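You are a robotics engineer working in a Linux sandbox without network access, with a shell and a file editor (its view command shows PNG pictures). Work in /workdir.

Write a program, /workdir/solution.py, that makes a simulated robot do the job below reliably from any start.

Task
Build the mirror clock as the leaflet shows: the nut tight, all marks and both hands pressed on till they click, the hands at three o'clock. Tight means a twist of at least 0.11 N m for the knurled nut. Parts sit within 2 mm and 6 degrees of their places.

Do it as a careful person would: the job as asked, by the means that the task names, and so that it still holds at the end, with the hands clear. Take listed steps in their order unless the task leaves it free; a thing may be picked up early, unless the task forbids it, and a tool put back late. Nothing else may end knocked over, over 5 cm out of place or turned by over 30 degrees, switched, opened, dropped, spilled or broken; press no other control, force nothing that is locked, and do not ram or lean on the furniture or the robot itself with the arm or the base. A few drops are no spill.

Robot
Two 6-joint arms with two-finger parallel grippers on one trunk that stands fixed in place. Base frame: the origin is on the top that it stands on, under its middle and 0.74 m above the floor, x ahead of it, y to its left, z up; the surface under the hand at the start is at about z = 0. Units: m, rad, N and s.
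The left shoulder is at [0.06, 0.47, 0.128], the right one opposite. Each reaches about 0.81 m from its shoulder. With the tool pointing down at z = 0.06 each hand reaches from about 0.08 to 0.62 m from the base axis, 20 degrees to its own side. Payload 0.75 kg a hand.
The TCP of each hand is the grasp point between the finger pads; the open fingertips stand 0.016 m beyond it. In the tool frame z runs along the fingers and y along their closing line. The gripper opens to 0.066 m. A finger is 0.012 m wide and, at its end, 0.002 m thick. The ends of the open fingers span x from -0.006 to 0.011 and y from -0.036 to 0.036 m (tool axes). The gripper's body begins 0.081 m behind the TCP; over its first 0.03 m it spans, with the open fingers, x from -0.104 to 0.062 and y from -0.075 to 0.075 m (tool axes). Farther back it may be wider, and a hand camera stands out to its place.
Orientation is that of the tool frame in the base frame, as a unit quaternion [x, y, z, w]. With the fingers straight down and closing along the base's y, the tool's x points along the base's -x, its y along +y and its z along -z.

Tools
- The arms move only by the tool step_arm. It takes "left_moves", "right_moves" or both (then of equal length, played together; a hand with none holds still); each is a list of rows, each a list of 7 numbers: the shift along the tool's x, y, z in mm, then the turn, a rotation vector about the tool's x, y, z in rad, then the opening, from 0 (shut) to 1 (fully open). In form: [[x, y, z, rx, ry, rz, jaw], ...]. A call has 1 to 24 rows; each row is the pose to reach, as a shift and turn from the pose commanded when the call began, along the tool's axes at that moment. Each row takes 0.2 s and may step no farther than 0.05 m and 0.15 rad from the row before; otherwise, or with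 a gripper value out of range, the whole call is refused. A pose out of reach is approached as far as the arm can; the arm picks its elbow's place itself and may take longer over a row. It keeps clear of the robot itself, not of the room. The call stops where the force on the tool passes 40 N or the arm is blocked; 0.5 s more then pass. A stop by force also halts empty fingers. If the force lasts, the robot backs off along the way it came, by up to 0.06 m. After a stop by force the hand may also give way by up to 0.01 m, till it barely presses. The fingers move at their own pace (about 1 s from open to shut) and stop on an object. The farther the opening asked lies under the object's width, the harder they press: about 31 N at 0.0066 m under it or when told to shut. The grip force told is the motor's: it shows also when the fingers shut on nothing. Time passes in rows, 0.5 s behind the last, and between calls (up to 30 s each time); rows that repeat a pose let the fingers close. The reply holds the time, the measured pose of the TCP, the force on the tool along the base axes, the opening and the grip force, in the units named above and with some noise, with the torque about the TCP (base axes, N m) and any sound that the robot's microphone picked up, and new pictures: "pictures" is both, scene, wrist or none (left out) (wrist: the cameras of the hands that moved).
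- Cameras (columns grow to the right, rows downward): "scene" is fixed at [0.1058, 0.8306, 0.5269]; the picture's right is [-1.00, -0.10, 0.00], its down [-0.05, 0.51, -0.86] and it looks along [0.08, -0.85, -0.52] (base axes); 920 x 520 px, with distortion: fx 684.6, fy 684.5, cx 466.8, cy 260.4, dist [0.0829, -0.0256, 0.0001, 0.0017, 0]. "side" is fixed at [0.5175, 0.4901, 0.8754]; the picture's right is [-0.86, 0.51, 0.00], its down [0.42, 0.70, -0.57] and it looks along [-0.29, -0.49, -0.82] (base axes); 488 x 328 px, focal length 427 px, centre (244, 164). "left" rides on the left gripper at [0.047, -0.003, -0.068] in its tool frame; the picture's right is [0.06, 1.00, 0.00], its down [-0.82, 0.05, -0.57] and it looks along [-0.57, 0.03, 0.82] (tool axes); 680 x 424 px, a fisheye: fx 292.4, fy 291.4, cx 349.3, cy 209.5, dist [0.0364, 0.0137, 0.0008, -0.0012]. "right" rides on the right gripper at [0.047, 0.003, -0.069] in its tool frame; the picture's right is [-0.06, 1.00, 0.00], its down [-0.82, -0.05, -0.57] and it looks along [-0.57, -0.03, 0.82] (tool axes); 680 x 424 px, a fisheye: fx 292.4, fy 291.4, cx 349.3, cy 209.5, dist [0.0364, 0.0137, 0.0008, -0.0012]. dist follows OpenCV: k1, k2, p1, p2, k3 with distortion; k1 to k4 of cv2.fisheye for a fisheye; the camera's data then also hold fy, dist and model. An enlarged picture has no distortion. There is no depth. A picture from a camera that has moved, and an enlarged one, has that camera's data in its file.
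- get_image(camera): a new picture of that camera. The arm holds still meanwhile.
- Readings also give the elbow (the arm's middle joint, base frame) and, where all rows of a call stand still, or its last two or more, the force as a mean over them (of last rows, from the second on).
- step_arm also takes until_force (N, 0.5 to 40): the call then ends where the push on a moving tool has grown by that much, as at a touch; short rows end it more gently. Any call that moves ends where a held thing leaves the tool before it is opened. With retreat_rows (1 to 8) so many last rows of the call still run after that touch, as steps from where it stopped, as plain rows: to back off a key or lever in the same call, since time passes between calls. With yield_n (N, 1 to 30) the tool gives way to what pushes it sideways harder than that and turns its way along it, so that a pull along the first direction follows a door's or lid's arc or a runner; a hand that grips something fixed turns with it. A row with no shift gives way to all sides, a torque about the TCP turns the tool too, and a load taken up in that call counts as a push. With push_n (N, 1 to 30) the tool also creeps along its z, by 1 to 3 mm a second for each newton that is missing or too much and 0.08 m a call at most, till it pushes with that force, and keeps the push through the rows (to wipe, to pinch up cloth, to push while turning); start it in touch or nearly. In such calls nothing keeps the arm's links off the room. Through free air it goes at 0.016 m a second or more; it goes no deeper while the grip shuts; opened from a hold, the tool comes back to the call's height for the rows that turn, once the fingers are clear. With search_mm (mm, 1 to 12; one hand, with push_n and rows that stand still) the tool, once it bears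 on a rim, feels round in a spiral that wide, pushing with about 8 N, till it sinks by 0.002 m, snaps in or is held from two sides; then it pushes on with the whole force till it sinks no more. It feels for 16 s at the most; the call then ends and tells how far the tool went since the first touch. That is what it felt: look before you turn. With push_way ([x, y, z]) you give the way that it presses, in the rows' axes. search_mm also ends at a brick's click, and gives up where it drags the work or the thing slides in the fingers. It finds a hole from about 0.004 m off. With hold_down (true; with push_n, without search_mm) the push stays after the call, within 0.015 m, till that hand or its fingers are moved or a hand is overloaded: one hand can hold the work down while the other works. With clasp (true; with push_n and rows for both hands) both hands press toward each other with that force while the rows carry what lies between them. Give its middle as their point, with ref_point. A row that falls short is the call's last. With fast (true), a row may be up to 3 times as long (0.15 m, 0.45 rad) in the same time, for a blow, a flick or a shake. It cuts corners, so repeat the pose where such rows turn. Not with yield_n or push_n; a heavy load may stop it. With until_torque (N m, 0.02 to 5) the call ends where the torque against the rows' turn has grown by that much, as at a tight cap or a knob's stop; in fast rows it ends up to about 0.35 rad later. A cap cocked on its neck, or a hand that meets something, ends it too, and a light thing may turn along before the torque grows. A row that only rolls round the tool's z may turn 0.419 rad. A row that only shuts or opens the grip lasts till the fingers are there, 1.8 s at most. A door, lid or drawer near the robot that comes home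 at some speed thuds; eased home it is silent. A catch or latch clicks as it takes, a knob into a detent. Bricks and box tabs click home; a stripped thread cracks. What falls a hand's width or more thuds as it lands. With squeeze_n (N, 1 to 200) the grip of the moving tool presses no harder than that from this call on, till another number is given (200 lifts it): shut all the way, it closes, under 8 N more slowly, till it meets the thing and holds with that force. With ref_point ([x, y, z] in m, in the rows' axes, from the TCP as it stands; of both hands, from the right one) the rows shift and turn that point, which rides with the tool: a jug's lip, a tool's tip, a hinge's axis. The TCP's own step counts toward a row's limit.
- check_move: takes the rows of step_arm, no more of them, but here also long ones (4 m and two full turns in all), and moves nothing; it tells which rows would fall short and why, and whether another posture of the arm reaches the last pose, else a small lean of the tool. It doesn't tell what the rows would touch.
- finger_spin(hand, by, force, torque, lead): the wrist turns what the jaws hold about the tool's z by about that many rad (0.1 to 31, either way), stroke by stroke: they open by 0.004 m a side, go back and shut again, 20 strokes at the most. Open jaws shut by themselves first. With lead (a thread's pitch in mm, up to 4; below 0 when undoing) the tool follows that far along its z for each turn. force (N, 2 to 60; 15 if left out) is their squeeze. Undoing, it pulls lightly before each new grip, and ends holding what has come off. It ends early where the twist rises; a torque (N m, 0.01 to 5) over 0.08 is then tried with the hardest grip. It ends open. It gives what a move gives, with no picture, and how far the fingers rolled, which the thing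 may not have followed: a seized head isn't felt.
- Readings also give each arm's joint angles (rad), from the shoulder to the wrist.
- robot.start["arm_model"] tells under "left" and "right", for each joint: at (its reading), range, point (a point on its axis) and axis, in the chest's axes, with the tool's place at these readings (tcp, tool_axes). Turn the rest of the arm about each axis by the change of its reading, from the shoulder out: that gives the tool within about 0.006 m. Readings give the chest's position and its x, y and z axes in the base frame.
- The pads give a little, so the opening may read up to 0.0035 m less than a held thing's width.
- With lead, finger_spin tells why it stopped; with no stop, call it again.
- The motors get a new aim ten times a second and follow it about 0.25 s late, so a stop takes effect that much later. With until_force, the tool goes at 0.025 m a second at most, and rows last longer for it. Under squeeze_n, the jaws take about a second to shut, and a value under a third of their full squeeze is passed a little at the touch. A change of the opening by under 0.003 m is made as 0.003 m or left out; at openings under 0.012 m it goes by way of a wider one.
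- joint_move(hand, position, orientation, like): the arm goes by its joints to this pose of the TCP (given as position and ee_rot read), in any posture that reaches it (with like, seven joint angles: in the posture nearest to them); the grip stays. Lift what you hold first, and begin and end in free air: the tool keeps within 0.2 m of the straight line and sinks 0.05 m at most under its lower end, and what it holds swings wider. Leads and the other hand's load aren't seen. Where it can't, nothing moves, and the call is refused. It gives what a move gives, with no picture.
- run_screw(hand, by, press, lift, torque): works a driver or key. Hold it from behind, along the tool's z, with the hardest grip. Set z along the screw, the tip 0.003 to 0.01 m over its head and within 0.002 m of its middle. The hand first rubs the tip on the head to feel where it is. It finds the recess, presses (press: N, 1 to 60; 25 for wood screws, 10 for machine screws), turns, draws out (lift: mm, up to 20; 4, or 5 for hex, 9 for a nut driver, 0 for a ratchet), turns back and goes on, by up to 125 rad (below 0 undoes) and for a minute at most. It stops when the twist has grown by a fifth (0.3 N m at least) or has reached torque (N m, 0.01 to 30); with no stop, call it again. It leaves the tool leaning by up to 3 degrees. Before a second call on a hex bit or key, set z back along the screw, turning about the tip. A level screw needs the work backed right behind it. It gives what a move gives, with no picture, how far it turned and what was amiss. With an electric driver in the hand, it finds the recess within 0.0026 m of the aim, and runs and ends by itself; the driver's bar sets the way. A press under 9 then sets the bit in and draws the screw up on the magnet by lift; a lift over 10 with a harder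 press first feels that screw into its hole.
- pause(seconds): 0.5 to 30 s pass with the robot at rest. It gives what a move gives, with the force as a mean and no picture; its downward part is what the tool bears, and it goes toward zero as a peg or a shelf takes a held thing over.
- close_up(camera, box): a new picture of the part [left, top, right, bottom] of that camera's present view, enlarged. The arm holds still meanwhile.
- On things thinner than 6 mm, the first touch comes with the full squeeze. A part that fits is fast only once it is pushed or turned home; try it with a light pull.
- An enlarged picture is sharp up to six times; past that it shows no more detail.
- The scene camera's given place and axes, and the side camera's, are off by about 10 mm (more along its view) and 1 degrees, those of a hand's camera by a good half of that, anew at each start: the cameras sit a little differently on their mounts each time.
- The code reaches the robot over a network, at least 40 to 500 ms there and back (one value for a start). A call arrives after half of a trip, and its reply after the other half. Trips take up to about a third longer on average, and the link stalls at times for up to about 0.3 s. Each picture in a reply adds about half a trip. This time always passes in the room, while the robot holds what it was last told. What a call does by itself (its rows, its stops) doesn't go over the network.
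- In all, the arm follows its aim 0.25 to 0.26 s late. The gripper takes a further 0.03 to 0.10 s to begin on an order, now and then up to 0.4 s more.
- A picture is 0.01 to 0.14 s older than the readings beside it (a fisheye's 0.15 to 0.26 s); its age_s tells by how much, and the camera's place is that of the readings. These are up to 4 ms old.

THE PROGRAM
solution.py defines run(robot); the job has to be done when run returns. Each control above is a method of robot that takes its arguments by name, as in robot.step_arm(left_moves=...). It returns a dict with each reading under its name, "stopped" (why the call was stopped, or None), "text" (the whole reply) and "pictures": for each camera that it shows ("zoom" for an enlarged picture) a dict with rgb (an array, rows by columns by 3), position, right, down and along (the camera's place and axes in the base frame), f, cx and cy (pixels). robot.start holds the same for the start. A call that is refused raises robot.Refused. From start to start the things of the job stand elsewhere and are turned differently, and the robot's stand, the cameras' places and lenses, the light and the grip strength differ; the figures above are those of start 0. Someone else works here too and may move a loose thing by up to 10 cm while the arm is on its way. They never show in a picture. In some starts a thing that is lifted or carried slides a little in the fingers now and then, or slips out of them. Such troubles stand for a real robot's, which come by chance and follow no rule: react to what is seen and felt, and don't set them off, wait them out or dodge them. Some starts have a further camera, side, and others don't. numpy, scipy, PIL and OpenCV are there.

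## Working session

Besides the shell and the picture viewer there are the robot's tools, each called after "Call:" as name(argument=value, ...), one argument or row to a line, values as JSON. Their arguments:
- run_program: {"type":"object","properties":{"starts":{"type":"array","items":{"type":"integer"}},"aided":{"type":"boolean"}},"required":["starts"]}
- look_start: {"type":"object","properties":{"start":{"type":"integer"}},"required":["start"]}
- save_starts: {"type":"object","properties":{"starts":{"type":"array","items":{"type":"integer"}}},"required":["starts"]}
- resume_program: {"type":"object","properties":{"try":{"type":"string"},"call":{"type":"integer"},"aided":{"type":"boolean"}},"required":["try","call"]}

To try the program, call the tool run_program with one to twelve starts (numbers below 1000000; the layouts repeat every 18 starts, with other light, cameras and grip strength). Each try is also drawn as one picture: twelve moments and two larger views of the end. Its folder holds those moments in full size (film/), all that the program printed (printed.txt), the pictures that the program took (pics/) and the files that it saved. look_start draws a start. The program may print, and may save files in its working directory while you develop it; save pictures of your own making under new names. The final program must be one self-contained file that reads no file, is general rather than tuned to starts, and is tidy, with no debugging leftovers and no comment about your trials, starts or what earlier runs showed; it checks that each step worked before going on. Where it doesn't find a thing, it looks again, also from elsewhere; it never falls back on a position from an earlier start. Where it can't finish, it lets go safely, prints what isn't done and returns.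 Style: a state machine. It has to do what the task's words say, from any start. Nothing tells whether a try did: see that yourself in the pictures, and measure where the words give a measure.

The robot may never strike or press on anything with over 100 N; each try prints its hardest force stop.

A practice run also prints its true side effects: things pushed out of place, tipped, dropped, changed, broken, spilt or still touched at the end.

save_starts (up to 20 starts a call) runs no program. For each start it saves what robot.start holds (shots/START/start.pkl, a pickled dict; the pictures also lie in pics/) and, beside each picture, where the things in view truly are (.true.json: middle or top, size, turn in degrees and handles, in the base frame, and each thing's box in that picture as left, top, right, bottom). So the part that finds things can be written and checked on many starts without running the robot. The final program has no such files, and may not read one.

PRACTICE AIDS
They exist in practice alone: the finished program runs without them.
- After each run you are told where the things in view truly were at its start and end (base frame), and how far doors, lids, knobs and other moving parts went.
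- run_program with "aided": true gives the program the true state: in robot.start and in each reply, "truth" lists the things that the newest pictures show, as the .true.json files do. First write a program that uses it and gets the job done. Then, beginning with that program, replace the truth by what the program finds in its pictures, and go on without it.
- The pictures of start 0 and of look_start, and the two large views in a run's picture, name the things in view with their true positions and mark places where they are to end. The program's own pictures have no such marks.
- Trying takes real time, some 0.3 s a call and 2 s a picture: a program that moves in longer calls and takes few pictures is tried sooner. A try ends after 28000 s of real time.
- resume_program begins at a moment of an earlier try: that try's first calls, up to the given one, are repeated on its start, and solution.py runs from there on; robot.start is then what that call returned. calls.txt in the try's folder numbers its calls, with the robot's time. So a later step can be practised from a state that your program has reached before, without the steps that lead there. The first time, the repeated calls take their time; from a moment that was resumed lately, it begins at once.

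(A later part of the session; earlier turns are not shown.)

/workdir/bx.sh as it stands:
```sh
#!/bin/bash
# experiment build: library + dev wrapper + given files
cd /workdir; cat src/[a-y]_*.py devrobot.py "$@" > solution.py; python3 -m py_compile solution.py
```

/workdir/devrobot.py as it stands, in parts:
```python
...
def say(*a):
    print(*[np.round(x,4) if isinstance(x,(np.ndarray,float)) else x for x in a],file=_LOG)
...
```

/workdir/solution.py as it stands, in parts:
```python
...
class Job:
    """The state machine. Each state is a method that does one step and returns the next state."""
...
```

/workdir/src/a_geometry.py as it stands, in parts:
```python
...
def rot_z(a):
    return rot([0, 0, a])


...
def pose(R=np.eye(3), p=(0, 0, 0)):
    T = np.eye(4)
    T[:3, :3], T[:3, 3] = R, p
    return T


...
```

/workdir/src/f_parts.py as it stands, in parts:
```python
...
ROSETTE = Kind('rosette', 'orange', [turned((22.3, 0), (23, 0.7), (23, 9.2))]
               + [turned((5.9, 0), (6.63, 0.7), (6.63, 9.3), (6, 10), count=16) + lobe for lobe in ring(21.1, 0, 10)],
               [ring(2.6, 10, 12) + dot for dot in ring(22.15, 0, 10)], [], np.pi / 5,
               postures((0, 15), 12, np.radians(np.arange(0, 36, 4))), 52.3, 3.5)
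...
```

```bash
cd /workdir && cat src/g_plan.py; cat devrobot.py
```

```text
# ---------------------------------------------------------------- planning

VIEW = pose(p=[-0.012, 0, 0.05])  # from a grasp to where the hand looks at it
TALL = 1.0
LEANS = np.array([pose(rot_y(a)) for a in np.linspace(-0.6, 0.6, 13)])
YAWS = np.array([pose(rot_z(a)) for a in np.arange(24) * np.pi / 12])
CRUISE, OVER_FOOT = 0.09, 0.14  # the least height of a longer move, and of any move near the arm's foot
SPARE = 0.013  # by how much the fingers open beyond a part


def hand_points(opening):
    """Points on the gripper in the hand frame; all but the fingers' are set low to leave them more room."""
    fingers = [lattice([-0.0065 - 0.3 * z, 0.0055 + 0.2 * z],
                       np.outer([-1, 1], [opening / 2, min(opening / 2 + 0.002 + 0.5 * z, 0.075)]).ravel(), [z])
               for z in (0, 0.005, 0.01, 0.018, 0.028, 0.04, 0.055)]
    rail = lattice([-0.03, 0, 0.03], np.linspace(-0.078, 0.078, 7), [0.075])
    bracket = lattice(np.linspace(0.03, 0.11, 4), [-0.03, 0, 0.03], [0.088, 0.14])
    camera = lattice([-0.065, -0.045, -0.025], [-0.025, 0, 0.025], [0.062])
    return np.concatenate([*fingers, rail, bracket, camera, ring(0.035, 0, 8) + WRIST])


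class Relief:
    """A height map of what stands on the table, made of convex shapes: each is some points and its top."""

    STEP, CORNER, SHAPE = 0.002, np.array([-0.3, -0.8]), (800, 550)
    TIGHT, WIDE = 0.002, 0.012

    def __init__(self, shapes):
        heights = np.zeros(self.SHAPE, np.float32)
        for points, top in sorted(shapes, key=lambda shape: shape[1]):
            cv2.fillConvexPoly(heights, cv2.convexHull(self.cells(points)), float(top))
        self.maps = {margin: cv2.dilate(heights, cv2.getStructuringElement(cv2.MORPH_ELLIPSE, (size, size)))
                     for margin in (self.TIGHT, self.WIDE) for size in [2 * round(margin / self.STEP) + 1]}

    def cells(self, points):
        cells = np.round((points[..., :2] - self.CORNER) / self.STEP)
        return np.clip(cells, 0, np.array(self.SHAPE[::-1]) - 1).astype(np.int32)

    def rise(self, points, margin):
        """How far each set of points has to rise to clear all low things, and whether a tall one is in its way."""
        cells = self.cells(points)
        heights = self.maps[margin][cells[..., 1], cells[..., 0]]
        return (np.where(heights < TALL, heights, 0) - points[..., 2]).max(-1), (heights >= TALL).any(-1)

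    def crowding(self, arm, hands, points):
        """The cost of how near to other things the hand, with these points, and the forearm come in each pose."""
        wrist = (hands[:, :3, :3] @ WRIST + hands[:, :3, 3])[:, None]
        back = (arm.chain.shoulder - wrist) * [1, 1, 0]
        along = wrist + np.linspace(0, 1, 10)[:, None] * (back - 0.12 * unit(back))
        aside = 0.035 * np.cross(UP, unit(back))
        points = np.concatenate([points @ np.swapaxes(hands[:, :3, :3], 1, 2) + hands[:, None, :3, 3],
                                 along + aside, along - aside], 1)
        (tight, blocked), (wide, close) = self.rise(points, self.TIGHT), self.rise(points, self.WIDE)
        return np.where(blocked, np.inf, (tight > 0) * (40 + 2000 * tight) + 3 * (wide > 0) + 5 * close)

    def cost(self, arm, hands, points, steepest=np.pi):
        """How awkward and how crowded each hand pose is; infinite where it cannot be had or leans more than `steepest`."""
        wrist = hands[..., :3, :3] @ WRIST + hands[..., :3, 3] - arm.chain.shoulder
        reach = np.linalg.norm(wrist + 0.03 * UP, axis=-1)
        tilt = np.arccos(np.clip(hands[..., 2, 2], -1, 1))
        heading = wrap(np.arctan2(hands[..., 1, 0], hands[..., 0, 0]) - np.arctan2(wrist[..., 1], wrist[..., 0]))
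        costs = (tilt / 0.3) ** 2 + (heading / 1.5) ** 2 + (np.maximum(reach - 0.55, 0) / 0.025) ** 2
        possible = (reach < REACH) & (np.abs(heading) < 2.85) & (tilt < steepest)
        costs[possible] += self.crowding(arm, hands[possible], points) + cramping(arm, hands[possible], points)
        return np.where(possible, costs, np.inf)


def cramping(arm, hands, points):
    """The cost of how near the hand, with these points, comes to the room that the robot keeps round the arm's foot."""
    points = points @ np.swapaxes(hands[:, :3, :3], 1, 2) + hands[:, None, :3, 3]
    room = np.interp(points[..., 2], [0, 0.115, 0.145], [0.1, 0.088, 0.05])
    depth = (room - np.linalg.norm(points[..., :2] - arm.chain.shoulder[:2], axis=-1)).max(-1, initial=-1)
    return np.where(depth < 0.028, (np.maximum(depth + 0.02, 0) / 0.006) ** 2, np.inf)


def cheapest(arm, hands, costs, opening, approach=()):
    """The index of the cheapest hand pose that the arm can take, by way of the approach's poses from it; or None."""
    for k in np.argsort(costs)[:min(60, np.isfinite(costs).sum())]:
        if arm.can_take([*(hands[k] @ T for T in approach), hands[k]], opening):
            return k
    return None


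def plan_view(arm, relief, point, dislike):
    """A pose from which the hand looks at the point; dislike(rays) is the cost of the directions toward the camera."""
    hands = (pose(p=point) @ YAWS[:, None] @ LEANS[::2] @ VIEW).reshape(-1, 4, 4)
    hands, extra = np.r_[hands, hands @ pose(p=[-0.012, 0, 0.05])], np.repeat([0, 8], len(hands))
    rays = unit((hands @ arm.mount)[:, :3, 3] - point)
    k = cheapest(arm, hands, relief.cost(arm, hands, hand_points(FULL_OPENING)) + dislike(rays) + extra, FULL_OPENING)
    if k is None:
        raise Trouble('no pose to look from')
    return hands[k]


def grasps(arm, kind, part, floor):
    """Hand poses that take the part, the width between the fingers in each, and the cost of how poorly each holds it."""
    depth = 0.004 if kind.is_mark else 0.003
    ways = [(turn[:3, 1], [0, 0, kind.tips + depth], kind.width, 0) for turn in kind.turns]
    if kind.is_hand:
        ways.append((-ways[0][0], *ways[0][1:]))
    if kind.is_mark:
        ways += [(sense * UP, kind.middle, kind.height, 0) for sense in (-1, 1)]
    if kind.is_mark or kind is NUT:  # close by the arm's foot, there may be only one way to get at it
        outward, aside = rot_z(arm.chain.bearing(part[:3, 3])).T[:2] @ part[:3, :3]
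        ways += [(aside, kind.middle + shift * outward, np.ptp(kind.corners @ aside), 15 + 5000 * shift) for shift in (0.003, 0.006)]
    tips = lattice([-0.005, 0.005], [-(kind.width + SPARE) / 2, (kind.width + SPARE) / 2], [0])
    hands, widths, costs = [], [], []
    for axis, point, width, cost in ways:
        across = part[:3, :3] @ axis
        if abs(across[2]) < 0.45:
            up = unit(UP - across[2] * across)
            leaning = pose(np.c_[np.cross(across, up), across, up], apply(part, point)) @ LEANS @ pose(p=-depth * UP)
            lift = np.maximum(floor + 0.0025 - (leaning[:, 2, :3] @ tips.T).min(1) - leaning[:, 2, 3], 0) / leaning[:, 2, 2]
            leaning[:, :3, 3] += lift[:, None] * leaning[:, :3, 2]
            hands.append(leaning)
            widths += [width] * len(lift)
            costs.append(cost + (lift / 0.0015) ** 2 + (across[2] / 0.12) ** 2)
    if not hands:
        raise Trouble(f'the {kind.name} lies so that it cannot be taken')
    return np.concatenate(hands), np.array(widths), np.concatenate(costs)


def seating(arm, relief, kind, seat, helds):
    """For each way of holding the part and each of its turns: the hand pose that seats it, and its cost."""
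    hands = seat @ kind.turns @ inv(helds)[:, None]
    return hands, relief.cost(arm, lifted(hands, 0.003), hand_points(kind.width + SPARE), 0.42)


def landing(kind, helds):
    """For each way of holding the part and each lean of the hand: the cost of how it lands when it is let go."""
    tilt = np.arccos(np.clip((LEANS @ helds[:, None])[..., 2, 2], -1, 1))
    lying = np.where((np.abs(tilt - np.pi / 2) < 0.42) & kind.is_mark, 30 + ((tilt - np.pi / 2) / 0.2) ** 2, np.inf)
    return np.where(tilt < 0.65, (tilt / 0.22) ** 2, lying)


def plan_grasp(arm, relief, kind, part, seat, shunned):
    """The hand pose that takes the part so that it can be seated, or else set down well; the width it takes, and its cost."""
    foot = foot_of(kind, part)
    on_edge = 0.1 < tilt_of(part) < 1.2 and foot < MAT_Z / 2
    hands, widths, costs = grasps(arm, kind, part, foot + on_edge * (MAT_Z - 0.001))
    helds = inv(hands) @ part
    direct = seating(arm, relief, kind, seat, helds)[1].min(1)
    indirect = 12 + (landing(kind, helds) + (np.arccos(LEANS[:, 2, 2]) / 0.3) ** 2).min(1)
    costs += (relief.cost(arm, hands, hand_points(kind.width + SPARE)) + np.minimum(direct, indirect)
              + relief.crowding(arm, hands @ VIEW, hand_points(FULL_OPENING)))
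    if kind is ROSETTE:
        costs += (helds[:, 0, 2] / 0.1) ** 2
    for hand in shunned:
        costs += 15 * (np.einsum('kij,ij->k', hands[:, :3, :3], hand[:3, :3]) > 1 + 2 * np.cos(0.35))
    k = cheapest(arm, hands, costs, kind.width + SPARE, [VIEW])
    return (None, None, np.inf) if k is None else (hands[k], widths[k], costs[k])


def plan_seating(arm, relief, kind, seat, held, inertia):
    """The hand pose in which the held part sits at its seat, or None; inertia is the cost of turning the hand for it."""
    hands, costs = (x[0] for x in seating(arm, relief, kind, seat, held[None]))
    k = cheapest(arm, hands, costs + inertia * np.linalg.norm(hands[:, :3, :3] - arm.hand[:3, :3], axis=(1, 2)), arm.width)
    return None if k is None else hands[k]


def plan_spot(arm, relief, kind, held, dial, next_arm):
    """A hand pose in which the held part rests on the dial's free face, where the next arm can take it."""
    parts = LEANS @ held
    leans = LEANS.copy()
    leans[:, :2, 3] = -(parts[:, :3, :3] @ kind.middle + parts[:, :3, 3])[:, :2]
    leans[:, 2, 3] = [-foot_of(kind, part) for part in parts]
    spots = np.array([pose(p=p) for p in apply(dial, np.r_[ring(0.046, 0, 12), ring(0.058, 0, 12)])])
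    hands = spots[:, None, None] @ YAWS[:, None] @ leans
    far = np.array([max(next_arm.chain.span(spot[:3, 3]) - 0.45, 0) / 0.04 for spot in spots])
    points = np.r_[hand_points(arm.width + SPARE), apply(held, kind.cloud)]
    costs = relief.cost(arm, lifted(hands, 0.002), points) + landing(kind, held[None])[0] + far[:, None, None] ** 2
    hands = hands.reshape(-1, 4, 4)
    k = cheapest(arm, hands, costs.ravel() + 0.1 * np.linalg.norm(hands[:, :3, :3] - arm.hand[:3, :3], axis=(1, 2)), arm.width)
    if k is None:
        raise Trouble(f'no place to set the {kind.name} down')
    return hands[k]


def plan_path(arm, relief, goal, points):
    """Poses by which the hand, with these points, gets to the goal: over low things, and round tall ones."""
    chain, start = arm.chain, arm.hand
    if near(start, goal, 0.008, 0.15):
        return []
    free = [*(chain.shoulder + rot_z(-0.75 * arm.sign) @ [0.3, 0, 0])[:2], 0.1]
    turned_to = [pose(rot_z(chain.bearing(free) - chain.bearing(T[:3, 3])) @ T[:3, :3], free) for T in (start, goal)]
    best = None
    for stops in ([], turned_to[1:], turned_to[:1], turned_to):
        poses = [start]
        for a, b in zip([start, *stops], [*stops, goal]):
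            count = 1 + int(max(norm(a[:3, 3] - b[:3, 3]) / 0.025, abs(chain.heading(a) - chain.heading(b)) / 0.13))
            poses += [chain.between(a, b, (k + 1) / count) for k in range(count)]
        crowding = relief.crowding(arm, lifted(np.array(poses), 0.5), points)
        faults = np.minimum(crowding / 50, 2).sum() + 0.5 * len(stops)
        if best is None or faults < best[0]:
            best = faults, poses
        if faults < 0.5:
            break
    poses = best[1]
    for spread in (True, False):
        needs = np.array([max(T[2, 3] + max(relief.rise(apply(T, points), relief.WIDE)[0] + 0.01, 0),
                              OVER_FOOT * (chain.span(T[:3, 3]) < NEAR_FOOT)) for T in poses])
        if spread:
            needs = np.max([needs, np.r_[needs[1:], 0], np.r_[0, needs[:-1]]], 0).clip(CRUISE * (not near(start, goal, 0.08, np.pi)))
        heights = np.minimum(np.maximum.accumulate(needs), np.maximum.accumulate(needs[::-1])[::-1])
        poses = [chain.within_reach(lifted(T, z - T[2, 3])) for T, z in zip(poses, heights)]
    return [T for T in poses if arm.posture(T) is not None]


# ---- development wrapper (not part of the final program)
import pickle as _pk, time as _tm, traceback as _tb
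np.set_printoptions(precision=4,suppress=True,linewidth=200)
_LOG=open('log.txt','w',buffering=1)
_W0=_tm.time()
def say(*a):
    print(*[np.round(x,4) if isinstance(x,(np.ndarray,float)) else x for x in a],file=_LOG)
LIMIT=1700
class Limit(BaseException): pass
def mm(x): return np.round(np.asarray(x)*1000,1)
class Recorder:
    def __init__(s,robot):
        s._r=robot; s.start=robot.start; s.Refused=robot.Refused; s._f=open('calls.pkl','wb'); s.n=0; s.npic=0; s.truth=robot.start.get('truth'); s.t=0
        _pk.dump(('start',{},s._strip(robot.start)),s._f)
    def _strip(s,r):
        r=dict(r); r['pictures']={k:{a:b for a,b in v.items() if a!='rgb'} for k,v in r.get('pictures',{}).items()}
        return r
    def __getattr__(s,name):
        def call(**kw):
            s.n+=1
            if s.t>LIMIT: raise Limit('dev time limit')
            r=getattr(s._r,name)(**kw)
            s.last=r; s.npic+=len(r.get('pictures',{}))
            if r.get('truth'): s.truth=r['truth']
            _pk.dump((name,kw,s._strip(r)),s._f); s._f.flush()
            side=kw.get('hand') or ('left' if 'left_moves' in kw else 'right' if 'right_moves' in kw else None)
            if side and 'time_s' in r:
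                s.t=r['time_s']
                extra=[l for l in r['text'].split('\n') if l and not l.startswith(('left_','right_','chest','time_s')) and 'joints allow' not in l and not l.startswith(('stops so far','stopped'))]
                opts={k:v for k,v in kw.items() if not k.endswith('_moves') and k not in('hand','pictures','position','orientation')}
                say(f"  [{s.n} {name[:5]} {side[0]} t{r['time_s']:.0f} w{_tm.time()-_W0:.0f} n{len(kw.get(side+'_moves',[]))}"+(f" pic{s.npic}" if r.get('pictures') else '')+']',opts or '',mm(r[side+'_position']),'F',r[side+'_ft_force'],'w',r[side+'_width'],r[side+'_gripper_force'],(r['stopped'] or '')[:70],extra or '')
            elif r.get('pictures'): say(f"  [{s.n} {name} pic{s.npic}]")
            return r
        return call
def guarded(f):
    def run(robot):
        try: f(Recorder(robot))
        except (Exception,Limit): say(_tb.format_exc()); print(_tb.format_exc()[-600:])
    return run
```

```bash
cd /workdir && cat > o_skew.py <<'EOF'
ONLY=lambda s: not s.kind.is_mark
_tick=Job.tick_off
def _tick2(s):
    if s.seat.kind is ROSETTE and hasattr(s.seat,'true'): s.seat.place=s.seat.true
    return _tick(s)
_tick2.__name__='tick_off'
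Job.tick_off=_tick2
_init=Job.__init__
def _init2(s,robot):
    _init(s,robot)
    k=int(round(robot.start['left_position'][0]*1e4))%3
    say('FORCED',k)
    if k:
        r=[x for x in s.todo if x.kind is ROSETTE][0]
        r.true=r.place; r.place=r.place@pose(rot_z(np.radians(10 if k==1 else -9)))
Job.__init__=_init2
EOF
./bx.sh devjob.py o_skew.py && echo ok; sed -i 's/plan_seating(\(.*\))$/plan_seating(\1)/' tplan.py; grep -n plan_seating tplan.py
```

```text
ok
42:            goal=plan_seating(a,job.relief(),kind,seat,job.held)
```

Call:
run_program(
  starts=[42,12,13,14,15,17],
)

```text
start 42: the program ran to its end; ended at 664 s after 487 calls; force stops 0; side effects: none; picture: runs/020_start42/film.png
truly, at the start (base frame, m): centre rosette middle [0.368, 0.317, 0.005], turned -2.0 degrees; yellow round mark middle [0.272, -0.292, 0.016], turned -73.0 degrees; green round mark middle [0.29, -0.343, 0.016], turned 90.0 degrees; red diamond mark middle [0.335, -0.262, 0.016], turned -25.0 degrees; green round mark middle [0.193, -0.239, 0.016], turned 61.0 degrees; yellow round mark middle [0.203, -0.372, 0.016], turned 21.0 degrees; red diamond mark middle [0.199, -0.314, 0.016], turned 66.0 degrees; yellow round mark middle [0.272, 0.112, 0.016], turned 29.0 degrees; green round mark middle [0.27, 0.17, 0.016], turned 46.0 degrees; red diamond mark middle [0.27, 0.23, 0.016], turned 63.0 degrees; green round mark middle [0.186, 0.342, 0.008], turned 118.0 degrees; yellow round mark middle [0.041, 0.123, 0.008], turned 36.0 degrees; red diamond mark middle [0.204, 0.149, 0.016], turned 91.0 degrees; knurled nut middle [0.335, -0.33, 0.013], turned -90.0 degrees; hour hand middle [0.378, 0.136, 0.013], turned 6.0 degrees; minute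 hand middle [0.41, -0.257, 0.015], turned 126.0 degrees
truly, at the end (base frame, m): centre rosette middle [0.305, -0.059, 0.041], turned -55.0 degrees; yellow round mark middle [0.272, -0.292, 0.016], turned -73.0 degrees; green round mark middle [0.29, -0.343, 0.016], turned 90.0 degrees; red diamond mark middle [0.335, -0.262, 0.016], turned -25.0 degrees; green round mark middle [0.193, -0.239, 0.016], turned 61.0 degrees; yellow round mark middle [0.203, -0.372, 0.016], turned 21.0 degrees; red diamond mark middle [0.199, -0.314, 0.016], turned 66.0 degrees; yellow round mark middle [0.272, 0.112, 0.016], turned 29.0 degrees; green round mark middle [0.27, 0.17, 0.016], turned 46.0 degrees; red diamond mark middle [0.27, 0.23, 0.016], turned 63.0 degrees; green round mark middle [0.186, 0.342, 0.008], turned 118.0 degrees; yellow round mark middle [0.041, 0.123, 0.008], turned 36.0 degrees; red diamond mark middle [0.204, 0.149, 0.016], turned 91.0 degrees; knurled nut middle [0.306, -0.059, 0.05], turned -76.0 degrees; hour hand middle [0.306, -0.083, 0.062], turned -91.0 degrees; minute hand middle [0.342, -0.058, 0.073], turned -88.0 degrees
The clock is built.
t664 calls 487 pics 94

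start 12: the program ran to its end; ended at 884 s after 647 calls; force stops 1, the hardest at 40 N; side effects: none; picture: runs/020_start12/film.png
truly, at the start (base frame, m): centre rosette middle [0.289, 0.242, 0.013], turned -156.0 degrees; yellow round mark middle [0.197, -0.231, 0.016], turned -20.0 degrees; green round mark middle [0.204, -0.302, 0.016], turned 37.0 degrees; red diamond mark middle [0.22, -0.182, 0.016], turned -39.0 degrees; green round mark middle [0.135, -0.162, 0.016], turned -161.0 degrees; yellow round mark middle [0.127, -0.332, 0.016], turned -167.0 degrees; red diamond mark middle [0.078, -0.273, 0.016], turned -139.0 degrees; yellow round mark middle [0.172, 0.162, 0.016], turned 29.0 degrees; green round mark middle [0.17, 0.22, 0.016], turned 46.0 degrees; red diamond mark middle [0.17, 0.28, 0.016], turned 63.0 degrees; green round mark middle [0.15, 0.329, 0.016], turned 48.0 degrees; yellow round mark middle [0.091, 0.235, 0.016], turned -153.0 degrees; red diamond mark middle [0.104, 0.169, 0.016], turned -18.0 degrees; knurled nut middle [0.245, -0.347, 0.013], turned -174.0 degrees; hour hand middle [0.292, 0.159, 0.013], turned 175.0 degrees; minute hand middle [0.294, -0.207, 0.015], turned 41.0 degrees
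truly, at the end (base frame, m): centre rosette middle [0.195, -0.041, 0.041], turned 171.0 degrees; yellow round mark middle [0.197, -0.231, 0.016], turned -20.0 degrees; green round mark middle [0.204, -0.302, 0.016], turned 37.0 degrees; red diamond mark middle [0.22, -0.182, 0.016], turned -39.0 degrees; green round mark middle [0.135, -0.162, 0.016], turned -161.0 degrees; yellow round mark middle [0.127, -0.332, 0.016], turned -167.0 degrees; red diamond mark middle [0.078, -0.273, 0.016], turned -139.0 degrees; yellow round mark middle [0.172, 0.162, 0.016], turned 29.0 degrees; green round mark middle [0.17, 0.22, 0.016], turned 46.0 degrees; red diamond mark middle [0.17, 0.28, 0.016], turned 63.0 degrees; green round mark middle [0.15, 0.329, 0.016], turned 48.0 degrees; yellow round mark middle [0.091, 0.235, 0.016], turned -153.0 degrees; red diamond mark middle [0.104, 0.169, 0.016], turned -18.0 degrees; knurled nut middle [0.195, -0.04, 0.05], turned -156.0 degrees; hour hand middle [0.195, -0.064, 0.062], turned -91.0 degrees; minute hand middle [0.231, -0.039, 0.073], turned -89.0 degrees
Not done: the rosette is fixed 10 degrees off
t884 calls 647 pics 122

start 13: the program ran to its end; ended at 774 s after 587 calls; force stops 0; side effects: none; picture: runs/020_start13/film.png
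truly, at the start (base frame, m): centre rosette middle [0.421, 0.207, 0.013], turned 165.0 degrees; yellow round mark middle [0.271, -0.256, 0.016], turned -11.0 degrees; green round mark middle [0.283, -0.323, 0.016], turned -78.0 degrees; red diamond mark middle [0.341, -0.215, 0.016], turned 94.0 degrees; green round mark middle [0.218, -0.23, 0.016], turned -22.0 degrees; yellow round mark middle [0.232, -0.317, 0.016], turned -38.0 degrees; red diamond mark middle [0.167, -0.277, 0.013], turned 5.0 degrees; yellow round mark middle [0.272, 0.112, 0.016], turned 29.0 degrees; green round mark middle [0.252, 0.182, 0.016], turned -79.0 degrees; red diamond mark middle [0.275, 0.262, 0.016], turned 175.0 degrees; green round mark middle [0.211, 0.216, 0.016], turned -8.0 degrees; yellow round mark middle [0.086, 0.149, 0.008], turned -173.0 degrees; red diamond mark middle [0.158, 0.054, 0.008], turned -105.0 degrees; knurled nut middle [0.348, -0.293, 0.013], turned 54.0 degrees; hour hand middle [0.41, 0.12, 0.013], turned -42.0 degrees; minute hand middle [0.396, -0.285, 0.015], turned -170.0 degrees
truly, at the end (base frame, m): centre rosette middle [0.301, -0.064, 0.041], turned 127.0 degrees; yellow round mark middle [0.271, -0.256, 0.016], turned -11.0 degrees; green round mark middle [0.283, -0.323, 0.016], turned -78.0 degrees; red diamond mark middle [0.341, -0.215, 0.016], turned 94.0 degrees; green round mark middle [0.218, -0.23, 0.016], turned -22.0 degrees; yellow round mark middle [0.232, -0.317, 0.016], turned -38.0 degrees; red diamond mark middle [0.167, -0.277, 0.013], turned 5.0 degrees; yellow round mark middle [0.272, 0.112, 0.016], turned 29.0 degrees; green round mark middle [0.252, 0.182, 0.016], turned -79.0 degrees; red diamond mark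 middle [0.275, 0.262, 0.016], turned 175.0 degrees; green round mark middle [0.211, 0.216, 0.016], turned -8.0 degrees; yellow round mark middle [0.086, 0.149, 0.008], turned -173.0 degrees; red diamond mark middle [0.158, 0.054, 0.008], turned -105.0 degrees; knurled nut middle [0.301, -0.065, 0.05], turned 63.0 degrees; hour hand middle [0.298, -0.089, 0.062], turned -98.0 degrees; minute hand middle [0.336, -0.071, 0.073], turned -99.0 degrees
Not done: the rosette is fixed 9 degrees off
t774 calls 587 pics 124

start 14: the program ran to its end; ended at 591 s after 367 calls; force stops 0; side effects: none; picture: runs/020_start14/film.png
truly, at the start (base frame, m): centre rosette middle [0.437, 0.287, 0.013], turned -27.0 degrees; yellow round mark middle [0.272, -0.192, 0.016], turned -73.0 degrees; green round mark middle [0.269, -0.279, 0.016], turned 116.0 degrees; red diamond mark middle [0.32, -0.132, 0.016], turned -39.0 degrees; green round mark middle [0.224, -0.118, 0.016], turned -105.0 degrees; yellow round mark middle [0.162, -0.266, 0.011], turned 90.0 degrees; red diamond mark middle [0.215, -0.19, 0.016], turned 12.0 degrees; yellow round mark middle [0.254, 0.227, 0.016], turned 161.0 degrees; green round mark middle [0.27, 0.27, 0.016], turned 46.0 degrees; red diamond mark middle [0.274, 0.379, 0.016], turned -125.0 degrees; green round mark middle [0.203, 0.444, 0.008], turned 9.0 degrees; yellow round mark middle [0.136, 0.219, 0.008], turned 27.0 degrees; red diamond mark middle [0.203, 0.199, 0.016], turned -100.0 degrees; knurled nut middle [0.355, -0.271, 0.013], turned 104.0 degrees; hour hand middle [0.358, 0.241, 0.013], turned 70.0 degrees; minute hand middle [0.422, -0.137, 0.015], turned 48.0 degrees
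truly, at the end (base frame, m): centre rosette middle [0.305, 0.048, 0.041], turned -88.0 degrees; yellow round mark middle [0.272, -0.192, 0.016], turned -73.0 degrees; green round mark middle [0.269, -0.279, 0.016], turned 116.0 degrees; red diamond mark middle [0.32, -0.132, 0.016], turned -39.0 degrees; green round mark middle [0.224, -0.118, 0.016], turned -105.0 degrees; yellow round mark middle [0.162, -0.266, 0.011], turned 90.0 degrees; red diamond mark middle [0.215, -0.19, 0.016], turned 12.0 degrees; yellow round mark middle [0.254, 0.227, 0.016], turned 161.0 degrees; green round mark middle [0.27, 0.27, 0.016], turned 46.0 degrees; red diamond mark middle [0.274, 0.379, 0.016], turned -125.0 degrees; green round mark middle [0.203, 0.444, 0.008], turned 9.0 degrees; yellow round mark middle [0.136, 0.219, 0.008], turned 27.0 degrees; red diamond mark middle [0.203, 0.199, 0.016], turned -100.0 degrees; knurled nut middle [0.305, 0.048, 0.05], turned 37.0 degrees; hour hand middle [0.306, 0.024, 0.062], turned -88.0 degrees; minute hand middle [0.341, 0.049, 0.073], turned -88.0 degrees
The clock is built.
t591 calls 367 pics 84

start 15: the program ran to its end; ended at 630 s after 377 calls; force stops 0; side effects: none; picture: runs/020_start15/film.png
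truly, at the start (base frame, m): centre rosette middle [0.405, 0.161, 0.013], turned -23.0 degrees; yellow round mark middle [0.21, -0.271, 0.016], turned -169.0 degrees; green round mark middle [0.217, -0.317, 0.016], turned -165.0 degrees; red diamond mark middle [0.27, -0.182, 0.016], turned -39.0 degrees; green round mark middle [0.134, -0.19, 0.016], turned -116.0 degrees; yellow round mark middle [0.168, -0.3, 0.016], turned -5.0 degrees; red diamond mark middle [0.165, -0.24, 0.016], turned 12.0 degrees; yellow round mark middle [0.222, 0.162, 0.016], turned 29.0 degrees; green round mark middle [0.198, 0.208, 0.016], turned 4.0 degrees; red diamond mark middle [0.22, 0.28, 0.016], turned 63.0 degrees; green round mark middle [0.17, 0.317, 0.016], turned -91.0 degrees; yellow round mark middle [0.009, 0.163, 0.008], turned -157.0 degrees; red diamond mark middle [0.165, 0.16, 0.016], turned 114.0 degrees; knurled nut middle [0.275, -0.264, 0.013], turned -49.0 degrees; hour hand middle [0.308, 0.191, 0.013], turned 70.0 degrees; minute hand middle [0.346, -0.235, 0.015], turned -170.0 degrees
truly, at the end (base frame, m): centre rosette middle [0.232, -0.132, 0.041], turned 176.0 degrees; yellow round mark middle [0.21, -0.271, 0.016], turned -169.0 degrees; green round mark middle [0.217, -0.317, 0.016], turned -165.0 degrees; red diamond mark middle [0.27, -0.182, 0.016], turned -39.0 degrees; green round mark middle [0.134, -0.19, 0.016], turned -116.0 degrees; yellow round mark middle [0.168, -0.3, 0.016], turned -5.0 degrees; red diamond mark middle [0.165, -0.24, 0.016], turned 12.0 degrees; yellow round mark middle [0.222, 0.162, 0.016], turned 29.0 degrees; green round mark middle [0.198, 0.208, 0.016], turned 4.0 degrees; red diamond mark middle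 [0.22, 0.28, 0.016], turned 63.0 degrees; green round mark middle [0.17, 0.317, 0.016], turned -91.0 degrees; yellow round mark middle [0.009, 0.163, 0.008], turned -157.0 degrees; red diamond mark middle [0.165, 0.16, 0.016], turned 114.0 degrees; knurled nut middle [0.232, -0.132, 0.05], turned 132.0 degrees; hour hand middle [0.308, 0.19, 0.013], turned 70.0 degrees; minute hand middle [0.346, -0.235, 0.015], turned -170.0 degrees
Not done: nut, hour hand, minute hand
t630 calls 377 pics 78

start 17: the program ran to its end; ended at 696 s after 479 calls; force stops 0; side effects: none; picture: runs/020_start17/film.png
truly, at the start (base frame, m): centre rosette middle [0.336, 0.301, 0.013], turned -122.0 degrees; yellow round mark middle [0.219, -0.256, 0.016], turned -154.0 degrees; green round mark middle [0.224, -0.347, 0.016], turned 157.0 degrees; red diamond mark middle [0.281, -0.218, 0.016], turned -92.0 degrees; green round mark middle [0.149, -0.159, 0.016], turned 59.0 degrees; yellow round mark middle [0.137, -0.319, 0.016], turned -121.0 degrees; red diamond mark middle [0.145, -0.241, 0.016], turned -176.0 degrees; yellow round mark middle [0.222, 0.162, 0.016], turned 29.0 degrees; green round mark middle [0.22, 0.22, 0.016], turned 46.0 degrees; red diamond mark middle [0.21, 0.29, 0.016], turned 88.0 degrees; green round mark middle [0.165, 0.325, 0.016], turned 94.0 degrees; yellow round mark middle [0.153, 0.212, 0.016], turned 154.0 degrees; red diamond mark middle [0.165, 0.16, 0.016], turned 114.0 degrees; knurled nut middle [0.292, -0.343, 0.013], turned -7.0 degrees; hour hand middle [0.351, 0.195, 0.013], turned 22.0 degrees; minute hand middle [0.346, -0.245, 0.015], turned 138.0 degrees
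truly, at the end (base frame, m): centre rosette middle [0.256, -0.013, 0.041], turned -162.0 degrees; yellow round mark middle [0.219, -0.256, 0.016], turned -154.0 degrees; green round mark middle [0.224, -0.347, 0.016], turned 157.0 degrees; red diamond mark middle [0.281, -0.218, 0.016], turned -92.0 degrees; green round mark middle [0.149, -0.159, 0.016], turned 59.0 degrees; yellow round mark middle [0.137, -0.319, 0.016], turned -121.0 degrees; red diamond mark middle [0.145, -0.241, 0.016], turned -176.0 degrees; yellow round mark middle [0.222, 0.162, 0.016], turned 29.0 degrees; green round mark middle [0.22, 0.22, 0.016], turned 46.0 degrees; red diamond mark middle [0.21, 0.29, 0.016], turned 88.0 degrees; green round mark middle [0.165, 0.325, 0.016], turned 94.0 degrees; yellow round mark middle [0.153, 0.212, 0.016], turned 154.0 degrees; red diamond mark middle [0.165, 0.16, 0.016], turned 114.0 degrees; knurled nut middle [0.256, -0.014, 0.05], turned 8.0 degrees; hour hand middle [0.255, -0.038, 0.062], turned -92.0 degrees; minute hand middle [0.292, -0.015, 0.073], turned -92.0 degrees
The clock is built.
t696 calls 479 pics 100
```

```bash
cd /workdir; for s in 42 12 13 14 15 17; do echo "--- $s"; grep FORCED runs/020_start$s/log.txt; grep -n -E '^== (screw|straighten|recover|give_up|check)|^!!|^seated|nut, |rosette, ' runs/020_start$s/log.txt | cut -c1-150 | awk '{printf "%s\n",$0}' | head -70; done
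```

```text
--- 42
FORCED 0
119:== check l rosette t156 call101 w343
125:seated [-0.2, 0.3, 0.2] t0.5 y-0.1
207:== screw r nut t232 call206 w527
215:seated [0.0, -0.3, 5.0] t0.2 y-1.2
236:seated [0.0, -0.2, 4.3] t0.3 y-1.1
259:seated [0.1, -0.2, 3.6] t0.2 y-0.4
281:seated [0.1, -0.2, 3.0] t0.2 y2.0
305:seated [0.0, -0.3, 2.5] t0.4 y5.2
326:seated [0.1, -0.2, 1.8] t0.2 y3.5
347:seated [0.0, -0.3, 1.0] t0.3 y0.5
370:seated [0.1, -0.2, 0.6] t0.2 y-2.7
394:seated [0.1, -0.3, 0.5] t0.4 y0.3
410:== straighten r nut t456 call336 w1263
416:seated [-0.8, 0.4, 1.1] t0.4 y-0.2
481:== check l hour hand t516 call379 w1454
487:seated [-0.3, 0.2, 0.7] t0.4 y0.0
505:== check l hour hand t535 call393 w1510
511:seated [-0.3, 0.2, -0.0] t0.1 y-0.2
577:== check r minute hand t595 call434 w1711
583:seated [-0.5, 0.2, 1.8] t2.5 y2.8
634:== check r minute hand t635 call468 w1832
640:seated [-0.3, 0.2, 1.5] t1.7 y-1.6
658:== check r minute hand t654 call482 w1884
664:seated [-0.2, 0.2, -0.2] t0.2 y2.0
--- 12
FORCED 2
97:== check l rosette t122 call83 w288
103:seated [0.1, 0.8, 0.7] t0.2 y0.0
188:== screw r nut t187 call138 w447
196:seated [0.1, -0.2, 5.0] t0.6 y3.9
218:seated [0.1, -0.2, 4.3] t0.5 y7.8
239:seated [0.1, -0.2, 3.6] t0.5 y-0.4
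262:seated [0.1, -0.3, 3.1] t0.4 y4.6
283:seated [0.1, -0.2, 2.5] t0.2 y0.4
305:seated [0.2, -0.2, 1.8] t0.4 y3.6
327:seated [0.1, -0.2, 1.1] t0.3 y1.4
355:seated [0.1, -0.2, 0.5] t0.3 y1.1
377:seated [0.1, -0.2, 0.3] t0.4 y-2.3
392:== straighten r nut t405 call269 w1208
398:seated [-0.5, 0.8, 0.9] t0.3 y-9.0
404:seated [0.1, -0.2, 0.4] t0.6 y-3.4
445:== screw r nut t453 call304 w1356
451:seated [0.1, -0.3, 0.3] t0.5 y7.9
477:seated [0.2, -0.2, 0.4] t0.5 y-3.1
494:== straighten r nut t490 call337 w1477
500:seated [-0.5, 0.8, 0.8] t0.4 y-8.9
506:seated [0.0, -0.3, 0.5] t0.7 y-4.9
549:== screw r nut t540 call374 w1643
557:seated [0.0, -0.2, 0.2] t0.4 y4.7
581:seated [0.1, -0.2, 0.6] t0.2 y-1.8
606:seated [0.1, -0.3, 0.8] t1.0 y3.1
628:seated [0.0, -0.3, 0.6] t1.3 y1.9
649:seated [0.0, -0.4, 0.8] t1.6 y-0.7
673:seated [-0.0, -0.2, 0.5] t1.3 y-1.0
690:== straighten r nut t652 call467 w2032
696:seated [-0.7, -0.4, 0.7] t0.3 y10.5
702:seated [-0.1, -0.4, 0.7] t1.8 y-0.4
746:== screw r nut t702 call504 w2231
754:seated [-0.1, -0.3, 0.8] t2.0 y-4.1
780:seated [-0.1, -0.3, 0.5] t1.6 y1.2
803:== straighten r nut t744 call544 w2362
809:seated [-0.5, -0.4, 0.5] t0.2 y10.5
877:== check l hour hand t805 call589 w2599
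883:seated [-0.4, 0.2, 0.4] t0.5 y0.0
945:== check r minute hand t856 call629 w2790
951:seated [-0.4, 0.1, 1.7] t2.0 y0.4
967:== check r minute hand t874 call642 w2855
973:seated [-0.3, 0.2, -0.4] t1.4 y2.9
--- 13
FORCED 1
71:!! pick Trouble('the fingers did not close on the part')
72:rosette, pick: the fingers did not close on the part
73:== recover l rosette t102 call67 w227
146:== check l rosette t158 call113 w364
152:seated [-0.3, 0.4, 0.4] t0.4 y-0.4
235:== screw r nut t214 call162 w492
243:seated [0.1, -0.2, 4.9] t0.3 y-3.4
264:seated [-0.0, -0.2, 4.2] t0.3 y-4.3
287:seated [0.0, -0.2, 3.6] t0.3 y6.0
311:seated [0.1, -0.1, 2.8] t0.2 y3.6
332:seated [0.0, -0.2, 2.3] t0.3 y-4.7
357:seated [0.0, -0.3, 1.6] t0.2 y6.4
378:seated [-0.1, -0.3, 0.8] t0.5 y1.2
401:seated [0.0, -0.2, 0.4] t0.4 y0.6
423:seated [-0.1, -0.3, 0.5] t0.9 y-3.0
438:== straighten r nut t406 call292 w1179
444:seated [-0.8, 0.5, 0.8] t0.2 y9.6
450:seated [-0.0, -0.3, 0.5] t0.8 y2.1
493:== screw r nut t453 call329 w1312
501:seated [0.0, -0.3, 0.2] t0.3 y1.3
523:seated [0.0, -0.3, 0.3] t0.8 y-1.1
540:== straighten r nut t484 call359 w1434
546:seated [-0.9, 0.5, 0.8] t0.2 y9.6
552:seated [-0.1, -0.3, 0.5] t1.2 y-4.5
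591:== screw r nut t528 call392 w1586
598:seated [-0.0, -0.2, 0.1] t0.4 y3.5
623:seated [0.0, -0.2, 0.1] t0.4 y0.3
638:== straighten r nut t564 call423 w1706
644:seated [-0.9, 0.5, 0.8] t0.1 y9.5
650:seated [0.0, -0.2, 0.4] t0.6 y3.0
688:== screw r nut t606 call455 w1832
694:seated [0.1, -0.2, 0.2] t0.4 y0.4
716:seated [0.0, -0.2, 0.2] t0.7 y-0.5
731:== straighten r nut t637 call482 w1935
737:seated [-0.8, 0.5, 0.7] t0.2 y9.2
801:== check l hour hand t687 call524 w2113
807:seated [-0.3, 0.1, 1.7] t0.5 y0.5
828:== check l hour hand t707 call541 w2182
834:seated [-0.2, 0.1, -0.2] t0.2 y0.3
898:== check r minute hand t764 call582 w2384
904:seated [-0.2, 0.2, -0.4] t0.7 y-0.5
--- 14
FORCED 0
105:== check l rosette t141 call90 w317
111:seated [0.2, 0.7, 0.8] t0.1 y0.1
172:!! pick Trouble('the fingers did not close on the part')
173:nut, pick: the fingers did not close on the part
174:== recover r nut t196 call127 w432
227:== screw r nut t241 call159 w528
234:seated [-0.1, 0.0, 5.3] t0.3 y0.1
256:seated [-0.1, 0.0, 4.7] t0.4 y-1.3
277:seated [-0.2, 0.0, 3.8] t0.4 y-4.7
298:seated [-0.1, -0.0, 3.0] t0.3 y-2.3
324:seated [-0.2, -0.1, 2.4] t0.4 y3.9
345:seated [-0.2, -0.0, 2.0] t0.4 y2.2
366:seated [-0.2, -0.0, 1.3] t0.2 y2.5
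389:seated [-0.2, 0.0, 0.7] t0.3 y-8.1
414:seated [-0.1, 0.0, 0.5] t0.5 y-4.6
430:== straighten l nut t468 call290 w1240
436:seated [0.0, 0.5, 0.6] t0.1 y0.2
491:== check l hour hand t520 call325 w1402
497:seated [-0.4, -0.0, 1.0] t1.0 y0.4
554:== check r minute hand t579 call362 w1583
560:seated [-0.2, 0.0, -0.5] t1.0 y0.8
--- 15
FORCED 1
103:== check l rosette t150 call88 w333
109:seated [0.4, -0.0, 1.0] t0.6 y-0.0
191:== screw r nut t223 call136 w491
199:seated [0.0, -0.2, 4.8] t0.4 y-3.7
221:seated [0.0, -0.2, 4.3] t0.3 y7.8
245:seated [0.0, -0.3, 3.9] t0.3 y4.8
267:seated [0.0, -0.3, 2.9] t0.4 y2.9
288:seated [0.1, -0.3, 2.5] t0.1 y4.7
309:seated [0.0, -0.2, 1.7] t0.5 y0.2
331:seated [-0.0, -0.3, 1.2] t0.2 y1.7
354:seated [0.0, -0.2, 0.3] t0.5 y1.2
377:seated [-0.0, -0.2, 0.3] t0.4 y-5.4
403:seated [-0.0, -0.2, 0.3] t0.5 y-5.5
425:seated [0.0, -0.3, 0.4] t0.2 y-1.9
441:== straighten r nut t503 call297 w1426
447:seated [-0.3, 0.2, 1.1] t0.5 y9.9
453:seated [0.0, -0.2, 0.3] t0.3 y-2.6
464:!! straighten Trouble('a pose is out of reach')
465:nut, straighten: a pose is out of reach
466:== recover r nut t528 call311 w1493
473:!! carry Trouble('the dial is not in sight')
474:nut, carry: the dial is not in sight
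475:== recover r nut t537 call316 w1544
480:!! find_dial Trouble('the dial is not in sight')
481:nut, find_dial: the dial is not in sight
482:== recover r nut t542 call320 w1573
487:!! find_dial Trouble('the dial is not in sight')
488:nut, find_dial: the dial is not in sight
489:== recover r nut t548 call324 w1600
494:!! find_dial Trouble('the dial is not in sight')
495:nut, find_dial: the dial is not in sight
496:== recover r nut t554 call328 w1634
501:!! find_dial Trouble('the dial is not in sight')
502:nut, find_dial: the dial is not in sight
503:== recover r nut t560 call332 w1665
508:!! find_dial Trouble('the dial is not in sight')
509:nut, find_dial: the dial is not in sight
510:== recover r nut t566 call336 w1695
515:!! find_dial Trouble('the dial is not in sight')
516:nut, find_dial: the dial is not in sight
517:== recover r nut t571 call340 w1720
522:!! find_dial Trouble('the dial is not in sight')
523:nut, find_dial: the dial is not in sight
524:== recover r nut t577 call344 w1750
529:!! find_dial Trouble('the dial is not in sight')
530:nut, find_dial: the dial is not in sight
531:== recover r nut t583 call348 w1778
536:!! find_dial Trouble('the dial is not in sight')
537:nut, find_dial: the dial is not in sight
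538:== recover r nut t589 call352 w1805
543:!! find_dial Trouble('the dial is not in sight')
544:nut, find_dial: the dial is not in sight
545:== recover r nut t594 call356 w1831
550:!! find_dial Trouble('the dial is not in sight')
551:nut, find_dial: the dial is not in sight
552:== give_up r nut t601 call360 w1863
583:Not done: nut, hour hand, minute hand
--- 17
FORCED 1
100:== check l rosette t128 call84 w293
106:seated [-0.2, 0.4, 0.7] t0.1 y0.1
187:== screw r nut t189 call131 w439
195:seated [0.1, -0.2, 5.0] t0.2 y-6.4
219:seated [0.1, -0.3, 4.3] t0.2 y-2.3
240:seated [0.1, -0.3, 3.7] t0.2 y6.8
265:seated [0.2, -0.2, 3.2] t0.1 y-2.0
287:seated [0.1, -0.2, 2.5] t0.2 y0.7
311:seated [0.1, -0.2, 1.7] t0.1 y2.7
334:seated [0.1, -0.3, 1.1] t0.1 y5.3
357:seated [0.1, -0.2, 0.5] t0.1 y2.8
379:seated [0.1, -0.2, 0.6] t0.2 y3.0
395:== straighten r nut t406 call266 w1143
401:seated [-0.8, 0.6, 1.0] t0.3 y10.1
407:seated [0.1, -0.3, 0.4] t0.2 y-3.3
445:== screw r nut t452 call298 w1284
451:seated [0.1, -0.2, 0.4] t0.2 y-1.6
475:seated [0.1, -0.2, 0.3] t0.1 y-0.3
492:== straighten r nut t490 call329 w1414
498:seated [-0.7, 0.6, 1.0] t0.3 y6.5
504:seated [-0.0, -0.3, 0.2] t0.4 y-1.3
541:== screw r nut t535 call360 w1577
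549:seated [0.1, -0.2, 0.4] t0.1 y-11.8
574:seated [0.1, -0.3, 0.4] t0.0 y5.5
593:== straighten r nut t575 call395 w1702
599:seated [-0.7, 0.5, 1.1] t0.3 y2.0
664:== check l hour hand t636 call438 w1882
670:seated [-0.4, 0.1, 0.8] t1.0 y0.2
728:== check r minute hand t685 call474 w2056
734:seated [-0.3, 0.1, 0.0] t0.7 y-0.2
```

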